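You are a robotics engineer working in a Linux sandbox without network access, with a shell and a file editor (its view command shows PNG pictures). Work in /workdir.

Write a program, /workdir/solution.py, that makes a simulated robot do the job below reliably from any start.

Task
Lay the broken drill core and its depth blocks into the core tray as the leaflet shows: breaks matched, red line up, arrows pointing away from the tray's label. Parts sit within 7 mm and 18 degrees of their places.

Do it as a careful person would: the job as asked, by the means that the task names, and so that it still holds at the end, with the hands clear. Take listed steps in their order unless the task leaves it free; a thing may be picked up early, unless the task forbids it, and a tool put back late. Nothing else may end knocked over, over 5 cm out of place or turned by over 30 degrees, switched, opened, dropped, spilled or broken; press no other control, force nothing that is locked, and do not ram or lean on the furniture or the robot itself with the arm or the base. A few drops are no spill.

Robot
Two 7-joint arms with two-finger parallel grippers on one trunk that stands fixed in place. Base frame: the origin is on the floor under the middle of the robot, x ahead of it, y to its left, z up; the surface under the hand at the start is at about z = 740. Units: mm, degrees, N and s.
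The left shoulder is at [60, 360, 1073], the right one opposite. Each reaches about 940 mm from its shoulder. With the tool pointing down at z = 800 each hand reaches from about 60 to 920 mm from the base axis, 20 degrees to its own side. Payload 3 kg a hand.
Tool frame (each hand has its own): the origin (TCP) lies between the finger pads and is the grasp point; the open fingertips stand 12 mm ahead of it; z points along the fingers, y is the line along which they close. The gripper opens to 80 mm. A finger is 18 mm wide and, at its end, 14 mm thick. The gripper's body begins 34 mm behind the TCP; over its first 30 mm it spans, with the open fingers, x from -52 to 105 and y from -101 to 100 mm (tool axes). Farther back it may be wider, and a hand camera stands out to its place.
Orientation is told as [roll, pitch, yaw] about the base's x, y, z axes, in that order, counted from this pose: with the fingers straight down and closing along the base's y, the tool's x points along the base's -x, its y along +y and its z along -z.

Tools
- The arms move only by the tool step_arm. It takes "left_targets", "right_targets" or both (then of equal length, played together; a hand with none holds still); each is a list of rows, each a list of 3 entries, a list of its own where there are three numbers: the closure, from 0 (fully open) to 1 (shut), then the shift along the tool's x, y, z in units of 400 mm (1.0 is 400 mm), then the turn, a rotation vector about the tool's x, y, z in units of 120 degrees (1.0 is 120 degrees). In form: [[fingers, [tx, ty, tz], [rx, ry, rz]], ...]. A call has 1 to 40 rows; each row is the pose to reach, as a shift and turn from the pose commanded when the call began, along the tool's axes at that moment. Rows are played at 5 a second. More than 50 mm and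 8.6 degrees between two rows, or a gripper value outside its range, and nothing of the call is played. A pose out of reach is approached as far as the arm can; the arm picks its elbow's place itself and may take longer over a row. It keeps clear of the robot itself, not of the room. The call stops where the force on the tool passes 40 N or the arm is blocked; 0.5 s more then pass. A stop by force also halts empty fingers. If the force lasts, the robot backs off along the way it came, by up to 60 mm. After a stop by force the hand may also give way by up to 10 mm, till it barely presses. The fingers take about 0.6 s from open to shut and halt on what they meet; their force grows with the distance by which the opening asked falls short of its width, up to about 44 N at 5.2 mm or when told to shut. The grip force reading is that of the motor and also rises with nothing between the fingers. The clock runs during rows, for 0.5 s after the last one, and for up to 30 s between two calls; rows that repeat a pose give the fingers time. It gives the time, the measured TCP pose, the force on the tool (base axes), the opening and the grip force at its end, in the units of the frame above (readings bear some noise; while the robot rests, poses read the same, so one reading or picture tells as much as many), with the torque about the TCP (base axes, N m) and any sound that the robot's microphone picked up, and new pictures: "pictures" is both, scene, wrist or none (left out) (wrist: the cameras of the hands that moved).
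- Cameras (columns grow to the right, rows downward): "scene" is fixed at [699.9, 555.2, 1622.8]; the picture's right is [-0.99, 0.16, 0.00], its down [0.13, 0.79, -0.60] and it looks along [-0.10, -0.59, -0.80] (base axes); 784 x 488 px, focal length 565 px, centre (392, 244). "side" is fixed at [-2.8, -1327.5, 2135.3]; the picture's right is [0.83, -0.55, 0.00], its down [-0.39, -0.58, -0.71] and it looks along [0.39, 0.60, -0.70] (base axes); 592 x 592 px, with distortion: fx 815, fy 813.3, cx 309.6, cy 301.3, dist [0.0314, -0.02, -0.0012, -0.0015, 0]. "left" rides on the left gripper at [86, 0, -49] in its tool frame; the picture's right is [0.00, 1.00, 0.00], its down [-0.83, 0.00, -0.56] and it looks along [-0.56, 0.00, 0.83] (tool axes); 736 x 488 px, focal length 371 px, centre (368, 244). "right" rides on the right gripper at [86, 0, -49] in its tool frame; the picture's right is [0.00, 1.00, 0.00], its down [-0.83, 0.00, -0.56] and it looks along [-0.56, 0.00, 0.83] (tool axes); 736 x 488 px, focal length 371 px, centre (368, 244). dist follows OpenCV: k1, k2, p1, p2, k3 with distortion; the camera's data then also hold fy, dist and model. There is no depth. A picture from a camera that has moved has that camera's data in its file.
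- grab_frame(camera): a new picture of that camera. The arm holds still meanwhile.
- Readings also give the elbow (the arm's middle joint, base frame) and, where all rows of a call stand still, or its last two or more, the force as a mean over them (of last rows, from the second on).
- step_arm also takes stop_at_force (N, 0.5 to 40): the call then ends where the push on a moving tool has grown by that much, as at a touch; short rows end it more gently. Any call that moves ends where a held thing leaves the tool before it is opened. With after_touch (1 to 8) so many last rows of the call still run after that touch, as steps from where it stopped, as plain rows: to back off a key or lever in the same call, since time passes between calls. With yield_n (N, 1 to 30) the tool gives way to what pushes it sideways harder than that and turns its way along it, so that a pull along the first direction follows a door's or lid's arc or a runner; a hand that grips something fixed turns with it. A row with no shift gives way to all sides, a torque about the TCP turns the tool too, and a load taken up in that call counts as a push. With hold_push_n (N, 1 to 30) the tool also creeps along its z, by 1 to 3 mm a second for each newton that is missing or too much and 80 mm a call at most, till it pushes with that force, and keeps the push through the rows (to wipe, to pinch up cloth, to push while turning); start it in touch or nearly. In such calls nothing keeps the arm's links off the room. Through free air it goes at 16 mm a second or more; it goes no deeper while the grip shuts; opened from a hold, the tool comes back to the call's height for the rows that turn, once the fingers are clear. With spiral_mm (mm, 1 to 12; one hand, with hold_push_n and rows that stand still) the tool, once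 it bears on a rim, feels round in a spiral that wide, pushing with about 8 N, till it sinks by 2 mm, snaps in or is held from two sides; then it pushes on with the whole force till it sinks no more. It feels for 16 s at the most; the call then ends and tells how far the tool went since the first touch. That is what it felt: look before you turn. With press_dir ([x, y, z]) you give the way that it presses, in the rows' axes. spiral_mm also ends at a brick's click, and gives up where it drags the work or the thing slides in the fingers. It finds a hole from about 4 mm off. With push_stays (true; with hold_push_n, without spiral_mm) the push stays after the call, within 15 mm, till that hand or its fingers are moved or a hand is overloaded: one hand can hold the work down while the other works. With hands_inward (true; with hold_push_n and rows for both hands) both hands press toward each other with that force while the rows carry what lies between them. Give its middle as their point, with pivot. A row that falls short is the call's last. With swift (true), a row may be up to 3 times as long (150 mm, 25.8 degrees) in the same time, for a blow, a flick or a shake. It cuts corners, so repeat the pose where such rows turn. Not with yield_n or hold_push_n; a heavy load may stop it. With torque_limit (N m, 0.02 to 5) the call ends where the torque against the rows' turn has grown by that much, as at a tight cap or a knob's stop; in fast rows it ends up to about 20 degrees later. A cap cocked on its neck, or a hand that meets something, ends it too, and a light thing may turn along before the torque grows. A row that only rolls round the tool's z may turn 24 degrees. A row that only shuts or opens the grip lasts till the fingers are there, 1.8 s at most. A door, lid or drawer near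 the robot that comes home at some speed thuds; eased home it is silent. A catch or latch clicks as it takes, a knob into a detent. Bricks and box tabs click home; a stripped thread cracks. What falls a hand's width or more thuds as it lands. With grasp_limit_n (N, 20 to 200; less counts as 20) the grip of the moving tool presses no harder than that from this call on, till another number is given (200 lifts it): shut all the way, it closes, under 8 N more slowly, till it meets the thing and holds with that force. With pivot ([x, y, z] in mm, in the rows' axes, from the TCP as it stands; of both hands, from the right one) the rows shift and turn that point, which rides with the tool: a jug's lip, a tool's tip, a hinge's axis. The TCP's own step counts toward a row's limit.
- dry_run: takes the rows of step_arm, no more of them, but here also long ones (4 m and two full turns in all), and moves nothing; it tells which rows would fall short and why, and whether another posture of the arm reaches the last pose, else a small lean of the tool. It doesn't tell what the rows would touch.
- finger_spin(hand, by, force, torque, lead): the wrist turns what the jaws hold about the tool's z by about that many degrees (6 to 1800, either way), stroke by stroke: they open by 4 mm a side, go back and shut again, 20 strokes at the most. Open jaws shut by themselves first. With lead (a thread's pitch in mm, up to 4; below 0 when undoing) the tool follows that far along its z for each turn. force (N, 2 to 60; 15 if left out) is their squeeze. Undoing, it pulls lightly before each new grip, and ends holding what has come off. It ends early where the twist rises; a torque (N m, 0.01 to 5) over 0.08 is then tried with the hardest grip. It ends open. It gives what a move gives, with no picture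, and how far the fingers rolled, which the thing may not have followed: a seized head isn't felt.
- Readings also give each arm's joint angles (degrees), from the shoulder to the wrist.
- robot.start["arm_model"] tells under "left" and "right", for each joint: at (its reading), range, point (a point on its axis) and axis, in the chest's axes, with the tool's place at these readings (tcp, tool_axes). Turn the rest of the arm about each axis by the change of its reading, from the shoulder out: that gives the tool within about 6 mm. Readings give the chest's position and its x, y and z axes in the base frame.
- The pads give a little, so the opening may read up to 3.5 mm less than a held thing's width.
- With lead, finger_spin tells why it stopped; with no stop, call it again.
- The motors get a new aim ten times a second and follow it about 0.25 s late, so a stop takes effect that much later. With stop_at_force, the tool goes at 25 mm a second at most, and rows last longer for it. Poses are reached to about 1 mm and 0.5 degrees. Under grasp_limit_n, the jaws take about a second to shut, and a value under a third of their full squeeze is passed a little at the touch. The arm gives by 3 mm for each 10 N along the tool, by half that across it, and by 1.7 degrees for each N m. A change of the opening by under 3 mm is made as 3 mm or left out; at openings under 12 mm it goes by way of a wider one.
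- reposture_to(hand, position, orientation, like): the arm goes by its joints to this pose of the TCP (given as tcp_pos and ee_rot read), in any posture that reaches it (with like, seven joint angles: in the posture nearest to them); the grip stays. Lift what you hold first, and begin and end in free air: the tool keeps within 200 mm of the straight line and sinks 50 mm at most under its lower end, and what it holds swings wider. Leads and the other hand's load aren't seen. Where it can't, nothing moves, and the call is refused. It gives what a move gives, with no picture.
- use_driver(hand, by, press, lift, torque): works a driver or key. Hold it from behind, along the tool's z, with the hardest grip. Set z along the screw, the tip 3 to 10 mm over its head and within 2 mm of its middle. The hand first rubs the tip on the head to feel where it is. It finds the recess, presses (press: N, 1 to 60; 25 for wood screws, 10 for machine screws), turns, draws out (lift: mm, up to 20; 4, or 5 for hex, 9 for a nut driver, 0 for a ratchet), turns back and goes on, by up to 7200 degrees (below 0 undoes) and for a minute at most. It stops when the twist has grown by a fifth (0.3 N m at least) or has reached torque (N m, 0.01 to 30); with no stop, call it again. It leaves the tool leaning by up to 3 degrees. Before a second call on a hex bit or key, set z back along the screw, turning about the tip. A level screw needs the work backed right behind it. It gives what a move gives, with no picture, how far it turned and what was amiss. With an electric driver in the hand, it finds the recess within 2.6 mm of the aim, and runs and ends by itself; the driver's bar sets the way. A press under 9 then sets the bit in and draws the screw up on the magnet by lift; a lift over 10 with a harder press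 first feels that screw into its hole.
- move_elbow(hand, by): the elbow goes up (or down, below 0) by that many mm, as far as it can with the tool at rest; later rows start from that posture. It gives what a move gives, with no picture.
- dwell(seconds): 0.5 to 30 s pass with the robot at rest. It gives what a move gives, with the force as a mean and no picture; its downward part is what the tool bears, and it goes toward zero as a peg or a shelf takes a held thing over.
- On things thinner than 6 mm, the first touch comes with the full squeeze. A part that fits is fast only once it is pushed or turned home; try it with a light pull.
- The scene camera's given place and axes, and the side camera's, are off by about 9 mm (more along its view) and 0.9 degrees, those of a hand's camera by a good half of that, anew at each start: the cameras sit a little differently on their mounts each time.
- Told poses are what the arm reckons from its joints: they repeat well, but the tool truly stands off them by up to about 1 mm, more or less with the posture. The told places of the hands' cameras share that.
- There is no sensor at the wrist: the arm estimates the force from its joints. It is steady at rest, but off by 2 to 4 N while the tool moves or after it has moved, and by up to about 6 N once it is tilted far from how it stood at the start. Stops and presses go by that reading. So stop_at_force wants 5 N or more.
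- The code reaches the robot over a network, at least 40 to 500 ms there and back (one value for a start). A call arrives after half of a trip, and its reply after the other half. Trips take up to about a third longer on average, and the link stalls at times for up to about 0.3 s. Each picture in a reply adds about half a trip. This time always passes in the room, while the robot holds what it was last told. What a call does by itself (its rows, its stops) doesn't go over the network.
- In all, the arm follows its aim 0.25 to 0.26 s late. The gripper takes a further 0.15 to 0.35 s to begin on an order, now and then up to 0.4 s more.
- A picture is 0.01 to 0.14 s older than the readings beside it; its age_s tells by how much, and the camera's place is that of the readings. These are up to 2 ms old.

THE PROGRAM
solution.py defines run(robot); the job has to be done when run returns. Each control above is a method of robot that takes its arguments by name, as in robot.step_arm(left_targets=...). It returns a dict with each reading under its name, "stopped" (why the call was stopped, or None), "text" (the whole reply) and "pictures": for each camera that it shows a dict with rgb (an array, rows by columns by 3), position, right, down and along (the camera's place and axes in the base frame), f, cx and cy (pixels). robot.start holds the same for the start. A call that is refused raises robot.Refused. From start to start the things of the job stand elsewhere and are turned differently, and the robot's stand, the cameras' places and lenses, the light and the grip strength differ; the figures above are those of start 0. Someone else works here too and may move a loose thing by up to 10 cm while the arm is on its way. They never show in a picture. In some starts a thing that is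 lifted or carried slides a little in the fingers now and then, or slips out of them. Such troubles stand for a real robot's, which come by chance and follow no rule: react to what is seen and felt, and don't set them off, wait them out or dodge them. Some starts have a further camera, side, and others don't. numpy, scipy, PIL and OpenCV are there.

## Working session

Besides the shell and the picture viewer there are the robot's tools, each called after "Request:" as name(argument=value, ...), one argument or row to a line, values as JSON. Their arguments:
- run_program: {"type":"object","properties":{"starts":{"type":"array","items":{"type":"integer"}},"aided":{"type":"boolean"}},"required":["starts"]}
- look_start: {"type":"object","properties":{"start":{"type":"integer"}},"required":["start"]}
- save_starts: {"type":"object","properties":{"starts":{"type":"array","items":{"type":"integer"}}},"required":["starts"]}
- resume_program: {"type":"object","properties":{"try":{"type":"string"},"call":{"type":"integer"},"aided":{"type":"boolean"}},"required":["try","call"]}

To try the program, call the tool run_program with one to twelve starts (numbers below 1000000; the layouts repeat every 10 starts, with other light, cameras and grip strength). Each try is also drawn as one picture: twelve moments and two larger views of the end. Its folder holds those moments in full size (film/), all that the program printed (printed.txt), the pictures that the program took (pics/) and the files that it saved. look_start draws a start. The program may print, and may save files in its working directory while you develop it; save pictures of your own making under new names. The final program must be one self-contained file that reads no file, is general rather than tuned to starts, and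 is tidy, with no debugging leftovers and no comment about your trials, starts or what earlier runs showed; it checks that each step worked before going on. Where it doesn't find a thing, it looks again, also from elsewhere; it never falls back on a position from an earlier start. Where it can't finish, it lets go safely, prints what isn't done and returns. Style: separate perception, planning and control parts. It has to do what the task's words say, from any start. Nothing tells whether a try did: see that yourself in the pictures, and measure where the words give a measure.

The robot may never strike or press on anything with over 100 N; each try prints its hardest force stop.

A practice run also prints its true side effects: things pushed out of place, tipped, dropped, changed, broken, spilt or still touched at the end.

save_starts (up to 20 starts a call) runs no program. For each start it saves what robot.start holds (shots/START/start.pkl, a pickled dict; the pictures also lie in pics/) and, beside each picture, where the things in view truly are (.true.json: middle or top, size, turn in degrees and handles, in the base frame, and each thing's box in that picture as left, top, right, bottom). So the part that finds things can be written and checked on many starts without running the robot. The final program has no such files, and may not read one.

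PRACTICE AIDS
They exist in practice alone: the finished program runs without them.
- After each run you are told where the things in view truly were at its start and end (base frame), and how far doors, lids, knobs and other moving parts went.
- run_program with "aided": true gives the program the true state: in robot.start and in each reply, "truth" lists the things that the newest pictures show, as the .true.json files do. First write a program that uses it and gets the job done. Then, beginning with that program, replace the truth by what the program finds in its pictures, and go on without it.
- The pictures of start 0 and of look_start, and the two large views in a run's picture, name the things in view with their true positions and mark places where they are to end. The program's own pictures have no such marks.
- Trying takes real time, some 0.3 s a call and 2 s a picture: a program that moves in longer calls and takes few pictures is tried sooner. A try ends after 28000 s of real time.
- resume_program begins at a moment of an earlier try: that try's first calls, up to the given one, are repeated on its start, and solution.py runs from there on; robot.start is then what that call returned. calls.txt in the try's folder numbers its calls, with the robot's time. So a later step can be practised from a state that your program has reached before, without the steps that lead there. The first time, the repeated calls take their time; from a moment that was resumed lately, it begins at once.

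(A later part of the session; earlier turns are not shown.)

```bash
cd /workdir && ls && wc -l src/*.py && cat mk.sh && cat src/a_model.py
```

```text
colstat.py
colstat2.py
colstat3.py
dev.py
fit_tray.py
lib0.py
mk.sh
mont.py
o0.txt
o1.txt
pics
runs
shots
solution.py
src
start0
t1.py
t10.py
t11.py
t12.py
t13.py
t14.py
t2.py
t3.py
t4.py
t5.py
t6.py
t7.py
t8.py
t9.py
v
  326 src/a_model.py
  245 src/b_percept.py
   57 src/base0.py
  222 src/c_find.py
   27 src/collect.py
  178 src/d_scene.py
   72 src/debug.py
  325 src/e_plan.py
  282 src/f_control.py
   32 src/test1.py
   13 src/test2.py
 1779 total
#!/usr/bin/env bash
cd /workdir; cat src/[a-z]_*.py "$@" > solution.py; python -m pyflakes solution.py 2>/dev/null | head; python -c "import ast;ast.parse(open('solution.py').read())"; wc -l solution.py
"""Lay a broken drill core and its depth blocks into the core tray, as the leaflet shows.

Models      the shapes of the parts, the tray, the racks and the hand, and the leaflet's plan.
Perception  calibrates the hand cameras on the tray and fits those shapes to the pictures.
Planning    picks arm, grasp and, where needed, a spot to set a part down and take it anew.
Control     moves the arms, and checks each step by sight and by feel before the next.

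Lengths are in mm, angles in degrees; poses are 4 x 4 matrices in the base frame.
"""
import functools
import itertools
import operator
from collections import namedtuple

import cv2
import numpy as np
from scipy import ndimage
from scipy.spatial import cKDTree
from scipy.spatial.transform import Rotation

# ======================================================================================
# Geometry
# ======================================================================================

X, Y, Z = np.eye(3)


def pose(position=(0, 0, 0), yaw=0.0, pitch=0.0, roll=0.0):
    cy, cp, cr = np.cos(np.radians([yaw, pitch, roll]))
    sy, sp, sr = np.sin(np.radians([yaw, pitch, roll]))
    return np.array([[cy * cp, cy * sp * sr - sy * cr, cy * sp * cr + sy * sr, position[0]],
                     [sy * cp, sy * sp * sr + cy * cr, sy * sp * cr - cy * sr, position[1]],
                     [-sp, cp * sr, cp * cr, position[2]],
                     [0.0, 0.0, 0.0, 1.0]])


def moved(frame, shift=(0, 0, 0), turn=None):
    """The frame shifted, and turned about its own origin; both are given in base axes."""
    result = frame.copy()
    result[..., :3, 3] += shift
    if turn is not None:
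        result[..., :3, :3] = cv2.Rodrigues(np.radians(turn))[0] @ frame[..., :3, :3]
    return result


def apply(frame, points):
    """Points of a frame (or of each in a stack of frames) in the frame's parent."""
    if frame.ndim == 2:
        return np.asarray(points) @ frame[:3, :3].T + frame[:3, 3]
    return np.asarray(points) @ frame[:, :3, :3].transpose(0, 2, 1) + frame[:, None, :3, 3]


def local(frame, points):
    return (np.asarray(points) - frame[:3, 3]) @ frame[:3, :3]


def inverse(frame):
    return np.linalg.inv(frame)


def norm(vectors):
    return np.linalg.norm(vectors, axis=-1)


def unit(vectors):
    return vectors / np.maximum(norm(vectors), 1e-9)[..., None]


def turn_of(frame):
    return Rotation.from_matrix(frame[..., :3, :3]).as_rotvec(degrees=True)


def angles_of(frame):
    """Yaw, pitch and roll, as pose() takes them."""
    return np.degrees([np.arctan2(frame[1, 0], frame[0, 0]), -np.arcsin(np.clip(frame[2, 0], -1, 1)),
                       np.arctan2(frame[2, 1], frame[2, 2])])


def alike(frames, other, distance, angle):
    """Whether frames lie within a distance and an angle of another."""
    cosines = ((frames * other)[..., :3, :3].sum(axis=(-1, -2)) - 1) / 2
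    return (norm((frames - other)[..., :3, 3]) < distance) & (cosines > np.cos(np.radians(angle)))


def wrapped(angle):
    return (angle + 180.0) % 360.0 - 180.0


def grid(*axes):
    return np.stack(np.meshgrid(*axes, indexing="ij"), axis=-1).astype(float)


# ======================================================================================
# Models
# ======================================================================================

def edge_points(start, end, outward, spacing):
    """Rows of (point, direction, outward normal) along a straight edge."""
    start, end = np.asarray(start, float), np.asarray(end, float)
    count = max(1, round(norm(end - start) / spacing))
    rows = np.empty((count, 3, 3))
    rows[:, 0] = start + np.outer((np.arange(count) + 0.5) / count, end - start)
    rows[:, 1], rows[:, 2] = unit(end - start), outward
    return rows


class Prism:
    """An anticlockwise (y, z) profile drawn out along x, between the faces x = end + y tan(slant)."""
    CELL, BORDER = 0.5, 24

    def __init__(self, profile, ends, slants=(0, 0), spacing=4.0, smooth=False):
        self.profile, self.ends = np.array(profile, float), np.array(ends, float)
        self.slopes = np.tan(np.radians(slants))
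        rims = [np.column_stack([end + slope * self.profile[:, 0], self.profile])
                for end, slope in zip(self.ends, self.slopes)]
        self.corners = np.concatenate(rims)
        self.faces = unit(np.array([[-1, self.slopes[0], 0], [1, -self.slopes[1], 0]]))
        sides = np.roll(self.profile, -1, axis=0) - self.profile
        normals = unit(np.column_stack([np.zeros(len(sides)), sides[:, 1], -sides[:, 0]]))
        edges = [edge_points(rim[i - 1], rim[i], normals[i - 1] + face, spacing)
                 for rim, face in zip(rims, self.faces) for i in range(len(rim))]
        if not smooth:
            edges += [edge_points(rims[0][i], rims[1][i], normals[i - 1] + normals[i], spacing)
                      for i in range(len(normals))]
        self.edges = np.concatenate(edges)
        self.origin = self.profile.min(axis=0) - self.BORDER
        cells = grid(*(np.arange(low, high + self.BORDER, self.CELL)
                       for low, high in zip(self.origin, self.profile.max(axis=0))))
        outline = self.profile.astype(np.float32)
        self.section = -np.array([[cv2.pointPolygonTest(outline, cell, True) for cell in row]
                                  for row in cells.tolist()])

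    def distance(self, points):
        """Signed distance of points from the surface, below 0 inside."""
        cells = (points[..., 1:] - self.origin) / self.CELL
        inside = np.clip(cells, 0, np.array(self.section.shape) - 1)
        across = ndimage.map_coordinates(self.section, np.moveaxis(inside, -1, 0), order=1)
        across += np.abs(cells - inside).max(axis=-1) * self.CELL
        along = (points @ self.faces.T - self.ends * self.faces[:, 0]).max(axis=-1)
        return np.where((across > 0) & (along > 0), np.hypot(across, along), np.maximum(across, along))


class Shape:
    """A rigid thing of one colour, put together from prisms. rests are the ways in which it lies on a table."""
    mark_edges, symmetries, rests, most_turn = np.empty((0, 3, 3)), [pose()], [pose()], 100

    def __init__(self, colour, *prisms):
        self.colour, self.prisms = colour, prisms
        self.corners = np.concatenate([prism.corners for prism in prisms])
        self.low, self.high = self.corners.min(axis=0), self.corners.max(axis=0)

    def distance(self, points, limit):
        """Signed distance of points in the shape's frame, told up to a limit."""
        result = np.full(points.shape[:-1], float(limit))
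        near = ((points > self.low - limit) & (points < self.high + limit)).all(axis=-1)
        if near.any():
            result[near] = np.min([prism.distance(points[near]) for prism in self.prisms], axis=0).clip(max=limit)
        return result

    def edges(self, eye):
        return np.concatenate([prism.edges for prism in self.prisms])

    def rests_near(self, frame):
        """The ways of lying into which one grasp can turn the shape from a pose, the nearest first."""
        turns = np.degrees(np.arccos(np.clip([rest[2, :3] @ frame[2, :3] for rest in self.rests], -1, 1)))
        return [self.rests[i] for i in np.argsort(turns) if turns[i] < turns.min() + self.most_turn]


class Core(Shape):
    """A piece of core. Its arrow points along x and its red line faces z. It rests on one of its facets."""
    RADIUS, FACET = 18.0, 18
    LINE, ARROW_FOOT, ARROW_TIP, ARROW_WIDTH = 1.5, -7.0, 9.5, 8.0
    rests = [pose((0, 0, 18), roll=roll) for roll in range(-180, 180, FACET)]
    outlines, most_turn = [pose((0, 0, 18))], 42

    def __init__(self, colour, length, slants):
        around = np.radians(np.arange(0, 360, 10))
        ring = self.RADIUS * np.column_stack([np.cos(around), np.sin(around)])
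        super().__init__(colour, Prism(ring, (-length / 2, length / 2), slants, smooth=True))
        self.length = length
        self.skin = np.concatenate([self.corners[:36:3] * (1 - t) + self.corners[36::3] * t
                                    for t in np.linspace(0, 1, 7)])
        end, taper = length / 2 - 3, self.ARROW_WIDTH / (self.ARROW_TIP - self.ARROW_FOOT)
        half = [(-end, self.LINE), (self.ARROW_FOOT, self.LINE), (self.ARROW_FOOT, self.ARROW_WIDTH),
                (self.ARROW_TIP - self.LINE / taper, self.LINE), (end, self.LINE)]
        self.mark_edges = np.concatenate([
            edge_points((x0, side * y0, 0), (x1, side * y1, 0),
                        unit(np.array([y0 - y1, side * (x1 - x0), 0])), 4.0 if y0 == y1 else 1.5)
            for (x0, y0), (x1, y1) in zip(half, half[1:]) for side in (1, -1)])
        top = grid(np.arange(-end, end, 1.5), np.arange(-6, 7, 1.5), [0]).reshape(-1, 3)
        spread = np.where(top[:, 0] > self.ARROW_FOOT, (self.ARROW_TIP - top[:, 0]) * taper, 0)
        self.mark = top[np.abs(top[:, 1]) < np.maximum(spread, 1)]
        for points in (self.mark, self.mark_edges[:, 0]):
            points[:, 2] = np.sqrt((self.RADIUS + 0.4) ** 2 - points[:, 1] ** 2)

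    def edges(self, eye):
        towards = np.arctan2(eye[2], eye[1])
        aside = np.arccos(self.RADIUS / max(norm(eye[1:]), self.RADIUS))
        prism, flanks = self.prisms[0], []
        for angle in (towards - aside, towards + aside):
            normal = np.array([0, np.cos(angle), np.sin(angle)])
            start, end = (self.RADIUS * normal + x * X for x in prism.ends + prism.slopes * self.RADIUS * normal[1])
            flanks.append(edge_points(start, end, normal, 3.0))
        return np.concatenate([prism.edges] + flanks)


class Block(Shape):
    """A depth block: thin along x, with its lower corners cut to fit a channel. Both faces bear the depth."""
    symmetries = [pose(), pose(yaw=180)]
    rests = [pose((0, 0, 20)), pose((0, 0, 20), roll=180), pose((0, 0, 10), pitch=90), pose((0, 0, 10), pitch=-90),
             pose((0, 0, 18.5), roll=90), pose((0, 0, 18.5), roll=-90)]
    outlines = rests[:3] + rests[4:5]

    def __init__(self, colour):
        profile = [(-7.5, -20), (7.5, -20), (18.3, -9), (18.3, 20), (-18.3, 20), (-18.3, -9)]
        super().__init__(colour, Prism(profile, (-9.8, 9.8), spacing=3.0))
        self.skin = np.concatenate([self.corners, self.prisms[0].edges[::3, 0]])


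def box(low, high, spacing=8.0):
    return Prism([low[1:], (high[1], low[2]), high[1:], (low[1], high[2])], (low[0], high[0]), spacing=spacing)


def channelled(half_length, half_width, pitch, floor, rim=()):
    """A board with three channels along x. rim is the outer end of its top's profile."""
    channel = [(20.5, floor + 12), (8.5, floor), (-8.5, floor), (-20.5, floor + 12)]
    rim = list(rim) or [(half_width, floor + 12)]
    top = [(middle + y, z) for middle in (pitch, 0, -pitch) for y, z in channel]
    profile = [(-half_width, 0), (half_width, 0)] + rim + top + [(-y, z) for y, z in reversed(rim)]
    return Prism(profile, (-half_length, half_length), spacing=14.0)


TABLE_HEIGHT, LEAFLET_HEIGHT, LEAFLET_SLOPE = 740.0, 290.0, 60.0

# The tray's frame lies on the table under its middle; x points away from the label.
TRAY_END, TRAY_PITCH, TRAY_FLOOR = 154.5, 58.0, 5.0
TRAY = Shape("tray", channelled(TRAY_END, 91, TRAY_PITCH, TRAY_FLOOR, [(91, 19.5), (87, 19.5), (87, 17)]),
             box((-TRAY_END - 5, -91, 0), (-TRAY_END, 91, 32), 5), box((TRAY_END, -91, 0), (TRAY_END + 5, 91, 32), 5))
LABEL = Shape("pale", box((-185, -91, 0), (-TRAY_END - 5, 91, 5)))
RACK_END, RACK_PITCH, RACK_FLOOR = 112.5, 68.0, 8.0
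RACK = Shape("wood", channelled(RACK_END, 102, RACK_PITCH, RACK_FLOOR))

# The leaflet's steps: one channel each, filled from the label on. A part is given with the
# x of its middle in the tray; a core with its length and its breaks' slants.
LEAFLET = [
    (TRAY_PITCH, [("yellow depth block", -142.5, Block("yellow")),
                  ("short laterite piece", -103.0, Core("laterite", 56.5, (0, 20))),
                  ("long laterite piece", -30.6, Core("laterite", 83.0, (20, -15))),
                  ("short sandstone piece", 38.0, Core("sandstone", 48.7, (-15, 25))),
                  ("long sandstone piece", 108.2, Core("sandstone", 86.5, (25, 0)))]),
    (0.0, [("green depth block", -142.5, Block("green")),
           ("long marl piece", -88.7, Core("marl", 84.2, (0, -24))),
           ("short marl piece", -17.5, Core("marl", 52.5, (-24, 14))),
           ("long limestone piece", 52.1, Core("pale", 80.5, (14, -20))),
           ("short limestone piece", 123.4, Core("pale", 56.5, (-20, 0)))]),
    (-TRAY_PITCH, [("red depth block", -142.5, Block("red")),
                   ("short basalt piece", -105.4, Core("basalt", 50.7, (0, 18))),
                   ("long basalt piece", -39.3, Core("basalt", 76.4, (18, -25))),
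                   ("short granite piece", 25.8, Core("granite", 48.4, (-25, -8))),
                   ("long granite piece", 91.5, Core("granite", 76.6, (-8, 0))),
                   ("white depth block", 141.8, Block("pale"))]),
]


def leaflet_stand(ends):
    """The room that a leaflet's sloping board and its stand take; y points away from the reader."""
    back = LEAFLET_HEIGHT / np.tan(np.radians(LEAFLET_SLOPE))
    return Shape("pale", Prism([(0, 0), (back, 0), (back, LEAFLET_HEIGHT)], ends))


def box_skin(low, high, spacing):
    points = grid(*(np.linspace(a, b, int(np.ceil((b - a) / spacing)) + 1) for a, b in zip(low, high))).reshape(-1, 3)
    return points[((points == low) | (points == high)).any(axis=1)]


# The robot. The boxes are given in the tool's frame, a finger's from its pad outward.
SIDES = {"left": 1, "right": -1}
SHOULDERS = {side: np.array([60.0, 360.0 * sign, 1073.0]) for side, sign in SIDES.items()}
UPPER_ARM, FOREARM, WRIST_BEHIND, WRIST_ASIDE = 326.6, 392.8, 207.0, 88.0
FINGERS_DOWN = np.diag([-1.0, 1.0, -1.0, 1.0])
CAMERA_PLACE, CAMERA_AIM = np.array([86.0, 0.0, -49.0]), np.array([-0.41, 0.0, 0.91])
WIDE_OPEN, PAD_AHEAD, PAD_HALF_WIDTH = 80.0, 12.0, 9.0
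FINGER_BOXES = [((-9, 0, -7), (9, 14.5, 12), 5), ((-10, 4, -20), (10, 21, -12), 10), ((-11, 10, -34), (11, 27, -26), 11)]
BODY_BOXES = [((-21, -94, -45), (21, 94, -34), 12), ((-23, -101, -100), (23, 101, -45), 16),
              ((-32, -45, -126), (32, 45, -50), 22), ((-53, -16, -85), (107, 16, -38), 16)]


class Hand:
    """Points on the hand's skin, spaced more or less widely."""

    def __init__(self, coarseness):
        self.finger, self.body = (np.concatenate([box_skin(low, high, coarseness * step) for low, high, step in boxes])
                                  for boxes in (FINGER_BOXES, BODY_BOXES))

    def fingers(self, openings):
        finger = self.finger + np.multiply.outer(openings, Y[None] / 2)
        return np.concatenate([finger, finger * [1, -1, 1]], axis=-2)


HAND, ROUGH_HAND, HAND_CORNERS = Hand(1), Hand(1.7), Hand(100)


def tool_pose(position, yaw=0.0, pitch=0.0):
    return pose(position, yaw, pitch) @ FINGERS_DOWN


class Thing:
    """A shape, and where it was last seen (None where that isn't known)."""

    def __init__(self, shape, frame=None):
        self.shape, self.pose = shape, frame

    def distance(self, points, limit):
        return self.shape.distance(local(self.pose, points), limit)


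class Part(Thing):
    """A thing with a place in the tray's frame. While it is missing, clues are the poses where it may be."""

    def __init__(self, name, shape, place):
        super().__init__(shape)
        self.name, self.place = name, place
        self.held, self.clues = False, []

    def lose(self):
        self.pose, self.clues = None, [self.pose]
```

```bash
cd /workdir && cat src/b_percept.py src/c_find.py
```

```text
# ======================================================================================
# Perception: pictures and colours
# ======================================================================================

# log(red / green), log(blue / green) and log brightness, less the table's: mean, then spread.
# Things that take on their surroundings' tint in shade have a second entry for that.
COLOURS = {
    "table": [((-0.003, 0.005, 0.05), (0.018, 0.026, 0.25)), ((0.008, -0.015, -0.55), (0.017, 0.024, 0.3))],
    "pale": [((-0.052, 0.097, 0.2), (0.02, 0.028, 0.3)), ((-0.036, 0.066, -0.4), (0.02, 0.028, 0.25))],
    "tray": [((-0.166, 0.24, 0.15), (0.022, 0.028, 0.28)), ((-0.155, 0.235, -0.5), (0.03, 0.04, 0.3))],
    "wood": [((0.135, -0.105, -0.2), (0.032, 0.042, 0.3)), ((0.2, -0.18, -0.85), (0.05, 0.06, 0.35))],
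    "laterite": [((0.41, -0.27, -0.45), (0.05, 0.07, 0.33)), ((0.37, -0.24, -1.25), (0.04, 0.06, 0.25))],
    "sandstone": [((0.077, -0.185, -0.12), (0.022, 0.032, 0.33))],
    "marl": [((-0.168, -0.04, -0.38), (0.03, 0.04, 0.35))],
    "basalt": [((-0.063, 0.178, -0.75), (0.028, 0.033, 0.3)), ((-0.01, 0.12, -1.5), (0.035, 0.04, 0.3))],
    "granite": [((0.2, 0.06, -0.2), (0.04, 0.035, 0.33)), ((0.25, 0.0, -1.1), (0.035, 0.04, 0.35))],
    "yellow": [((0.125, -1.03, -0.2), (0.05, 0.25, 0.35))],
    "green": [((-0.65, -0.235, -0.55), (0.16, 0.07, 0.35))],
    "red": [((0.85, 0.06, -0.45), (0.17, 0.1, 0.35))],
}


def log_colours(rgb, blur):
    logs = np.log(cv2.GaussianBlur(rgb.astype(np.float32), (0, 0), blur) + 4)
    return np.dstack([logs[..., 0] - logs[..., 1], logs[..., 2] - logs[..., 1], logs.mean(axis=2)])


def likelihood(values, mean, spread):
    squares = np.square((values - np.float32(mean)) / np.float32(spread)) @ np.ones(3, np.float32)
    return np.exp(-0.5 * np.minimum(squares, 80)) / float(np.prod(spread))


def sample(image, pixels):
    """The image's values at pixel places given in any array shape; 0 outside it."""
    count = pixels.size // 2
    rows = np.zeros((count // 64 + 1, 64, 2), np.float32)
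    rows.reshape(-1, 2)[:count] = pixels.reshape(-1, 2)
    values = cv2.remap(image, rows, None, cv2.INTER_LINEAR).reshape((-1,) + image.shape[2:])
    return values[:count].reshape(pixels.shape[:-1] + image.shape[2:])


class Camera:
    """What is learnt of a hand camera: how it sits off its told pose, and how the table looks in it."""

    def __init__(self):
        self.mount, self.table_colour = pose(), None


class Picture:
    """A hand camera's picture. covers are the corner sets of what rides with the hand and blocks the view."""

    def __init__(self, shot, camera, covers):
        self.rgb, self.camera, self.covers = shot["rgb"], camera, covers
        self.focal, self.centre = shot["f"], np.array([shot["cx"], shot["cy"]]) - 0.5
        self.told = pose(shot["position"])
        self.told[:3, :3] = Rotation.from_matrix(
            np.column_stack([shot["right"], shot["down"], shot["along"]])).as_matrix()
        self._shares = self._colours = None
        self.locate()

    def locate(self):
        """Takes over the camera's calibration."""
        self.pose = self.told @ self.camera.mount
        self.eye = self.pose[:3, 3]
        self.open = 1 - cv2.dilate(self.mask(self.covers), np.ones((9, 9)))

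    def cover(self, corners):
        self.covers.append(corners)
        self.locate()

    def project(self, points):
        seen = local(self.pose, points)
        pixels = self.focal * seen[..., :2] / np.maximum(seen[..., 2:], 1.0) + self.centre
        return np.where(seen[..., 2:] > 0, pixels, 1e3 * seen[..., :2]).clip(-2e4, 2e4)

    def mask(self, corner_sets):
        """1 where any of these convex bodies shows."""
        image = np.zeros(self.rgb.shape[:2], np.float32)
        for corners in corner_sets:
            if (local(self.pose, corners)[:, 2] > 0).all():
                cv2.fillConvexPoly(image, cv2.convexHull(self.project(corners).round().astype(np.int32)), 1)
        return image

    def shows(self, points):
        return sample(self.open, self.project(points)) > 0.99

    @property
    def colours(self):
        if self._colours is None:
            self._colours = log_colours(self.rgb, 0.6) * np.float32([3, 3, 1])
        return self._colours

    def share(self, colour):
        """For each pixel, how likely it is to show this colour."""
        if self._shares is None:
            values = log_colours(self.rgb, 1.0) - np.float32(self.camera.table_colour)
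            odds = {name: sum(likelihood(values, *entry) for entry in entries) for name, entries in COLOURS.items()}
            total = sum(odds.values()) + 0.3
            self._shares = {name: (odd / total).astype(np.float16) for name, odd in odds.items()}
        if self._shares[colour].dtype != np.float32:
            self._shares[colour] = self._shares[colour].astype(np.float32)
        return self._shares[colour]

    def body(self, shape):
        """For each pixel, how likely it is to show a thing like this, with its red mark if it has one."""
        if not len(shape.mark_edges):
            return self.share(shape.colour)
        key = "marked " + shape.colour
        own = self.share(shape.colour)
        if key not in self._shares:
            marked = own + np.minimum(self.share("red"), cv2.dilate(own, np.ones((51, 51))))
            self._shares[key] = cv2.morphologyEx(marked, cv2.MORPH_CLOSE, np.ones((7, 7)))
        return self._shares[key]

    def ground(self):
        """For each pixel, how likely it is to show something that parts lie on."""
        return self.share("table") + self.share("wood") + self.share("tray")


def seen_share(pictures, images, points):
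    """The mean of the images at these points, over the pictures that show them."""
    total = count = 0.0
    for picture, image in zip(pictures, images):
        pixels = picture.project(points)
        weight = sample(picture.open, pixels)
        total, count = total + weight * sample(image, pixels), count + weight
    return total / np.maximum(count, 0.5)


# ======================================================================================
# Perception: fitting a shape to the edges in pictures
# ======================================================================================

Edges = namedtuple("Edges", "points normals targets weights")
Fit = namedtuple("Fit", "pose score count")
NO_FIT, score_of = Fit(None, 0.0, 0), operator.attrgetter("score")
RAY_STEPS = np.r_[-40:-5:6, -3, -1.5, 1.5, 3, 5:30:3, 30:110:6]


def find_edges(picture, shape, frame, others, reach):
    """For each visible point on the shape's edges, the likeliest edge within reach pixels of it."""
    eye = local(frame, picture.eye)
    rows = np.concatenate([shape.edges(eye), shape.mark_edges])
    painted = np.arange(len(rows)) >= len(rows) - len(shape.mark_edges)
    keep = picture.shows(apply(frame, rows[:, 0])) & ~(painted & (unit(eye - rows[:, 0])[:, 2] < 0.2))
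    rows, painted = rows[keep], painted[keep]
    rays = rows[:, None, 0] + unit(eye - rows[:, 0])[:, None] * RAY_STEPS[:, None]
    inside = shape.distance(rays, 1.0) < -0.15
    crease = inside[:, RAY_STEPS < 0].any(axis=1)
    keep = ~inside[:, RAY_STEPS > 0].any(axis=1)
    ahead = apply(frame, rays[:, RAY_STEPS > 0])
    for other in others:
        keep &= other.distance(ahead, 1.0).min(axis=1) > 0.1
    if keep.sum() < 5:
        return None
    rows, painted, crease = rows[keep], painted[keep, None], crease[keep, None]

    pixels = picture.project(apply(frame, rows[:, 0]))
    along, outward = (picture.project(apply(frame, rows[:, 0] + 0.2 * rows[:, i])) - pixels for i in (1, 2))
    along = unit(along)
    normals = along[:, ::-1] * [1, -1]
    normals *= np.where((normals * outward).sum(axis=1) < 0, -1, 1)[:, None]
    offsets = np.arange(-round(reach) - 3, round(reach) + 3.1, 0.5)
    lines = pixels[:, None] + normals[:, None] * offsets[:, None]
    strips = np.stack([lines + step * along[:, None] for step in (-1.5, 0, 1.5)])
    colours, body, red, shown = (sample(image, strips).mean(axis=0) for image in (
        picture.colours, picture.body(shape), picture.share("red"), picture.open))

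    before, after = slice(1, -11), slice(11, -1)
    expected = np.where(painted, (0.15 + red[:, 3:-9]) * (1 - red[:, after]),
                        np.where(crease, (0.1 + body[:, before]) * body[:, after],
                                 (0.1 + body[:, before]) * (1 - 0.75 * body[:, after])))
    step = colours[:, 8:-4] - colours[:, 4:-8]
    strength = np.where(painted, np.maximum(-step[..., 0], 0), norm(step))
    if len(shape.mark_edges):
        strength *= np.where(crease & ~painted, 1 - np.maximum(red[:, 3:-9], red[:, 9:-3]), 1)
    offsets = offsets[6:-6]
    merit = expected * np.tanh(strength / 0.2) * np.exp(-0.5 * (offsets / reach) ** 2)
    merit *= (np.minimum(shown[:, before], shown[:, after]) > 0.99) & (strength > 0.04)
    peaks = (strength[:, 1:-1] >= strength[:, :-2]) & (strength[:, 1:-1] > strength[:, 2:])
    merit = merit[:, 1:-1] * peaks
    best = merit.argmax(axis=1) + 1
    low, top, high = (strength[np.arange(len(best)), best + i] for i in (-1, 0, 1))
    found = offsets[best] + np.clip(0.25 * (high - low) / np.maximum(2 * top - low - high, 1e-6), -0.25, 0.25)
    return Edges(rows[:, 0], normals, pixels + normals * found[:, None], np.minimum(3 * merit.max(axis=1), 1))


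def edge_errors(picture, frame, edges):
    """The edges' errors in pixels, and how they grow with a step of the shape and of the camera's mount."""
    points = apply(frame, edges.points)
    errors = ((picture.project(points) - edges.targets) * edges.normals).sum(axis=1)
    seen = local(picture.pose, points)
    slope = np.column_stack([edges.normals, -(edges.normals * seen[:, :2]).sum(axis=1) / seen[:, 2]])
    slope *= picture.focal / seen[:, 2:]
    in_base = slope @ picture.pose[:3, :3].T
    return (errors, np.hstack([in_base, np.radians(np.cross(points - frame[:3, 3], in_base))]),
            -np.hstack([slope, np.radians(np.cross(seen, slope))]))


def fit(pictures, shape, guess, others=(), reaches=(5, 3, 1.5, 1), slack=(10, 10, 10, 20, 20, 20), axes=None,
        cameras=()):
    """Moves a shape from a guess until its edges lie on those in the pictures.

    reaches are the search widths of the rounds in mm. slack is how far the guess may be off, along and
    about its own axes or the given ones. The mounts of the given cameras are adjusted along with the shape.
    """
    frame, score, count = guess, 0.0, 0
    others = [other for other in others if other.distance(guess[None, :3, 3], 200)[0] < norm(shape.high) + 110]
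    own_axes = np.kron(np.eye(2), (guess if axes is None else axes)[:3, :3].T) / np.array(slack)[:, None]
    for reach in reaches:
        found = []
        for picture in pictures:
            pixels = max(2.0, reach * picture.focal / norm(picture.eye - frame[:3, 3]))
            edges = find_edges(picture, shape, frame, others, pixels)
            if edges:
                found.append((picture, edges, pixels))
        if not found:
            return Fit(guess, 0.0, 0)
        for tolerance in (1.0, 0.5, 0.3):
            matrix = np.zeros((6 + 6 * len(cameras),) * 2)
            vector = np.zeros(len(matrix))
            matrix[:6, :6] = own_axes.T @ own_axes
            vector[:6] = matrix[:6, :6] @ np.r_[(frame - guess)[:3, 3], turn_of(frame @ inverse(guess))]
            for i, camera in enumerate(cameras):
                span, firmness = slice(6 + 6 * i, 12 + 6 * i), 1 / np.square([5, 5, 8, 0.6, 0.6, 0.6])
                matrix[span, span] = np.diag(firmness)
                vector[span] = firmness * np.r_[camera.mount[:3, 3], turn_of(camera.mount)]
            hits = []
            for picture, edges, pixels in found:
                errors, by_shape, by_mount = edge_errors(picture, frame, edges)
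                slopes = np.hstack([by_shape] + [by_mount * (camera is picture.camera) for camera in cameras])
                weights = 0.3 * edges.weights / (1 + (errors / (tolerance * pixels)) ** 2) ** 2
                matrix += slopes.T @ (weights[:, None] * slopes)
                vector += slopes.T @ (weights * errors)
                hits.append(edges.weights * (np.abs(errors) < 0.6 * pixels))
            change = -np.linalg.solve(matrix, vector).reshape(-1, 2, 3)
            frame = moved(frame, *change[0])
            for camera, step in zip(cameras, change[1:]):
                camera.mount = camera.mount @ moved(pose(), *step)
            for picture in pictures if cameras else ():
                picture.locate()
            score, count = np.concatenate(hits).mean(), sum(map(len, hits))
    return Fit(frame, score, count)


# ======================================================================================
# Perception: finding things
# ======================================================================================

CELL = 4.0
GROUND = grid(np.arange(380, 1040, CELL), np.arange(-1000, 760, CELL), [0])[:, :, 0]


def usual_table_colour(pictures, height):
    """The commonest beige in the pictures at the table's height."""
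    points = GROUND[::2, ::2].reshape(-1, 3) + height * Z
    colours = np.concatenate([sample(log_colours(picture.rgb, 1.5), picture.project(points))[picture.shows(points)]
                              for picture in pictures])
    middle = np.array([0.10, -0.19, 4.7])
    for window in (0.1, 0.07, 0.05, 0.04, 0.03):
        near = (norm(colours[:, :2] - middle[:2]) < window) & (np.abs(colours[:, 2] - middle[2]) < 0.7)
        if near.any():
            middle = np.median(colours[near], axis=0)
    return middle


def ground_map(pictures, colour, height):
    """How much of a colour the pictures show at each cell of a level plane."""
    return seen_share(pictures, [picture.share(colour) for picture in pictures], GROUND + height * Z)


def peaks_of(scores, least, apart):
    """The cells of a map's peaks, best first."""
    scores = scores.copy()
    while scores.max() > least:
        cell = np.unravel_index(scores.argmax(), scores.shape)
        yield cell
        scores[norm(GROUND - GROUND[cell]) < apart] = least


def board_guesses(pictures, shape, height):
    """For each flat thing like the tray that may lie on the table, its rough poses at four quarter turns."""
    shares = ground_map(pictures, shape.colour, height + 14) - ground_map(pictures, "table", height + 14)
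    cells = grid(*[np.arange(-54, 55) * CELL] * 2, [0])[:, :, 0]
    scores = []
    for yaw in range(0, 180, 2):
        outside = (np.abs(local(pose(yaw=yaw), cells)) - shape.high)[..., :2].max(axis=-1) - 6
        weights = np.clip(-outside / CELL, -1, 1) * np.clip((24 - outside) / CELL, 0, 1)
        scores.append(cv2.filter2D(shares, -1, weights / weights.clip(0).sum()))
    scores = np.array(scores)
    for peak in peaks_of(scores.max(axis=0), 0.45, 200):
        near = norm(GROUND - GROUND[peak]) < 40
        yaws = 2 * scores[:, peak[0], peak[1]].argmax() + np.arange(0, 360, 90)
        yield [pose(GROUND[near][scores[yaw % 180 // 2][near].argmax()] + height * Z, yaw) for yaw in yaws]


def spots_like(pictures, shape, height):
    """Places where the pictures show a patch of a part's colour amid the table, a rack or the tray."""
    radii = norm(grid(*[np.arange(-17, 18) * CELL] * 2))
    disc, ring = np.exp(-0.5 * (radii / 11) ** 2), (radii > 45) & (radii < 68)
    points, scores = GROUND + (height + 20) * Z, 0.0
    for picture in pictures:
        pixels = picture.project(points)
        shown = sample(picture.open, pixels) * (unit(picture.eye - points)[..., 2] > 0.42)
        own = shown * sample(picture.body(shape), pixels)
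        seen, around, ground = (cv2.filter2D(image, -1, ring / ring.sum())
                                for image in (shown, own, shown * sample(picture.ground(), pixels)))
        seen = np.maximum(seen, 0.3)
        patch = cv2.filter2D(own, -1, disc / disc.sum()) - around / seen
        scores = np.maximum(scores, patch * np.minimum(2 * ground / seen, 1))
    return [points[cell] for cell in itertools.islice(peaks_of(scores, 0.4, 45), 24)]


def overlap(pictures, shape, frame, scale=1.0):
    """The area of a shape's outline in the pictures, in square mm, and how much of it has the shape's colour."""
    corners, total = apply(frame, shape.corners * scale), np.zeros(2)
    for picture in pictures:
        outline = cv2.convexHull((8 * picture.project(corners)).astype(np.int32))[:, 0]
        low, high = (outline.min(axis=0) // 8).clip(0), (outline.max(axis=0) // 8 + 2).clip(0)
        window = np.s_[low[1]:high[1], low[0]:high[0]]
        if picture.open[window].size:
            mask = cv2.fillConvexPoly(np.zeros_like(picture.open[window]), outline - 8 * low, 1, shift=3)
            mask *= picture.open[window]
            pixel = local(picture.pose, frame[:3, 3])[2] / picture.focal
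            total += np.array([mask.sum(), (mask * picture.body(shape)[window]).sum()]) * pixel ** 2
    return total / len(pictures)


def contrast(pictures, shape, frame):
    """How much more of a shape's colour lies within its outline than just outside it, from 0 to 1."""
    inner = overlap(pictures, shape, frame)
    outer = overlap(pictures, shape, frame, 1 + 8 / shape.high) - inner
    return inner[1] / max(inner[0], 200) - outer[1] / max(outer[0], 200)


def match_outline(pictures, shape, frames):
    """Takes the best of some poses, and shifts and turns it until it covers the most of the shape's colour."""
    def gain(frame):
        return overlap(pictures, shape, frame) @ [-0.5, 1]

    best = max(frames, key=gain)
    most = gain(best)
    axes = [X, Y] + [unit(picture.eye - best[:3, 3]) for picture in pictures[:-1]]
    for size in (8, 4, 2):
        steps = [(sign * size * axis, None) for axis in axes for sign in (1, -1)]
        steps += [(0, sign * 2 * size * Z) for sign in (1, -1)]
        for _ in range(6):
            before = most
            for step in steps:
                trial = moved(best, *step)
                if (value := gain(trial)) > most:
                    best, most = trial, value
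            if most == before:
                break
    return best


def match_mark(pictures, shape, frame):
    """Rolls a core's pose until its mark lies on the red in the pictures, or is out of sight if they show none."""
    frames = frame @ np.array([pose((x, 0, 0), roll=roll) for roll in range(-180, 180, 3) for x in (-3, 0, 3)])
    points, scores = apply(frames, shape.mark), 0.0
    for picture in pictures:
        plain = picture.camera.table_colour[0] + COLOURS[shape.colour][0][0][0]
        redness = np.clip((picture.colours[..., 0] / 3 - plain) / 0.4, 0, 1) * picture.body(shape)
        facing = (unit(picture.eye - frames[:, :3, 3]) * frames[:, :3, 2]).sum(axis=1)
        scores += np.clip(2 * facing, 0, 1) * sample(picture.open * (redness - 0.25), picture.project(points)).mean(1)
        scores -= 0.01 * facing
    return frames[scores.argmax()]


def best_views(pictures, shape, spot):
    """Up to three pictures from different places that show a patch of the shape's colour well."""
    def worth(picture):
        middle, around = (picture.project(spot + size * np.array([X, -X, Y, -Y])) for size in (10, 40))
        own = (sample(picture.body(shape), middle) * sample(picture.open, middle)).mean()
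        return (own * (0.2 + sample(picture.open, around).mean()) / norm(picture.eye - spot)) ** 2 * (picture.eye - spot)[2]

    views = []
    for picture in sorted(pictures, key=worth, reverse=True):
        if all(norm(picture.eye - view.eye) > 60 and worth(picture) > 0.15 * worth(view) for view in views):
            views.append(picture)
    return views[:3]


def seen_through(picture, shape, frame):
    """The share of a part's top through which the picture shows the ground; near 0 if the part is there."""
    points = apply(frame, 0.75 * shape.skin)
    pixels = picture.project(points[points[:, 2] >= np.percentile(points[:, 2], 70)])
    shown, ground, own = (sample(image, pixels) for image in (picture.open, picture.ground(), picture.body(shape)))
    return (shown * np.minimum(ground, 1 - own)).mean()


def fit_part(views, shape, guess, others, **options):
    """Like fit, with a score that also weighs the part's colour and how much of it is in view."""
    frame, score, count = fit(views, shape, guess, others, **options)
    shown = max(view.shows(apply(frame, shape.skin)).mean() for view in views)
    return Fit(frame, score * contrast(views, shape, frame) * np.clip(2 * shown - 0.6, 0, 1), count)


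def rough_poses(views, shape, spot):
    """The poses in which a part's outline matches the patch of colour at a spot."""
    guesses = [match_outline(views, shape, [pose(spot, yaw) @ moved(rest, -20 * Z) for yaw in range(0, 360, 20)])
               for rest in shape.outlines]
    guesses = [guess for guess in guesses if contrast(views, shape, guess) > 0.4]
    if isinstance(shape, Core):
        guesses = [match_mark(views, shape, guess @ pose(yaw=yaw)) for guess in guesses for yaw in (0, 180)]
        guesses = [match_mark(views, shape, match_outline(views, shape, [guess])) for guess in guesses]
    return guesses


def stereo_points(first, second, known):
    """Points on the textured surfaces in two pictures taken side by side, but for those on known convex bodies."""
    right = unit(second.eye - first.eye)
    down = unit(np.cross(first.pose[:3, 2], right))
    pixels = grid(*map(np.arange, first.open.shape))[..., ::-1] - first.centre
    rays = pixels @ [right, down] + first.focal * np.cross(right, down)
    greys = [sample(cv2.GaussianBlur(picture.rgb[..., 1], (0, 0), 0.8), picture.project(picture.eye + rays))
             for picture in (first, second)]
    matcher = cv2.StereoSGBM_create(0, 128, 5, 200, 800, disp12MaxDiff=1, uniquenessRatio=20,
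                                    speckleWindowSize=150, speckleRange=1, mode=cv2.STEREO_SGBM_MODE_HH)
    disparity = matcher.compute(*(np.pad(grey, ((0, 0), (128, 0))) for grey in greys))[:, 128:] / 16
    textured = np.abs(cv2.Sobel(cv2.GaussianBlur(np.log(greys[0] + np.float32(30)), (0, 0), 1), -1, 1, 0)) > 0.12
    keep = textured & (800 * disparity > first.focal * norm(second.eye - first.eye))
    points = first.eye + rays[keep] * norm(second.eye - first.eye) / disparity[keep][:, None]
    points = points[::len(points) // 30000 + 1]
    colours = [sample(picture.colours, picture.project(points)) for picture in (first, second)]
    shown = [sample(cv2.erode(picture.open - picture.mask(known), np.ones((25, 25))), picture.project(points))
             for picture in (first, second)]
    return points[(np.minimum(*shown) > 0.99) & (norm(colours[0] - colours[1]) < 0.2)]


def vacant(pictures, points):
    """Which points are in free air for sure, as a picture shows the table or a rack through them."""
    result = np.zeros(points.shape[:-1], bool)
    for picture in pictures:
        ground = cv2.erode(picture.open * (picture.share("table") + picture.share("wood")), np.ones((7, 7)))
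        result |= sample(ground, picture.project(points)) > 0.8
    return result


def find_leaflet(pictures, tray):
    """The leaflet's stand: the sloping plane beyond the tray on which all pictures agree about the print; or None."""
    def plane(step):
        return pose(tray[:3, 3] + (step[0], 0, 80), step[1] - 90, 0, LEAFLET_SLOPE)

    def accord(step):
        points, details = apply(plane(step), patch), []
        for picture, grey in zip(pictures, greys):
            pixels = picture.project(points)
            slopes = cv2.Sobel(cv2.GaussianBlur(sample(grey, pixels), (0, 0), 1.5), -1, 0, 1)
            details.append(np.tanh(4.5 * slopes) * cv2.erode(sample(picture.open, pixels), np.ones((7, 7))))
        return np.square(sum(details)).sum() / (np.square(details).sum() + 1e-6)

    patch = grid(np.arange(-150, 150, 3), np.arange(-60, 60, 3), [0])[:, :, 0]
    greys = [cv2.GaussianBlur(picture.colours[..., 2], (0, 0), 1.5) for picture in pictures]
    steps = grid(np.arange(130, 290, 4), np.arange(-20, 21, 4)).reshape(-1, 2)
    accords = [accord(step) for step in steps]
    if max(accords) < 1.5 * np.median(accords):
        return None
    frame = plane(max(steps[np.argmax(accords)] + grid(*[np.arange(-3, 4)] * 2).reshape(-1, 2), key=accord))
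    frame = frame @ pose((0, (tray[2, 3] - frame[2, 3]) / frame[2, 1], 0))
    along = np.arange(-450, 450, 2)
    runs = ndimage.label(vacant(pictures, apply(frame, grid(along, np.arange(24, 120, 3), [0]))).mean((1, 2)) < 0.6)[0]
    along = along[runs == runs[len(runs) // 2]]
    return Thing(leaflet_stand(along[[0, -1]]), frame @ pose(roll=-LEAFLET_SLOPE))
```

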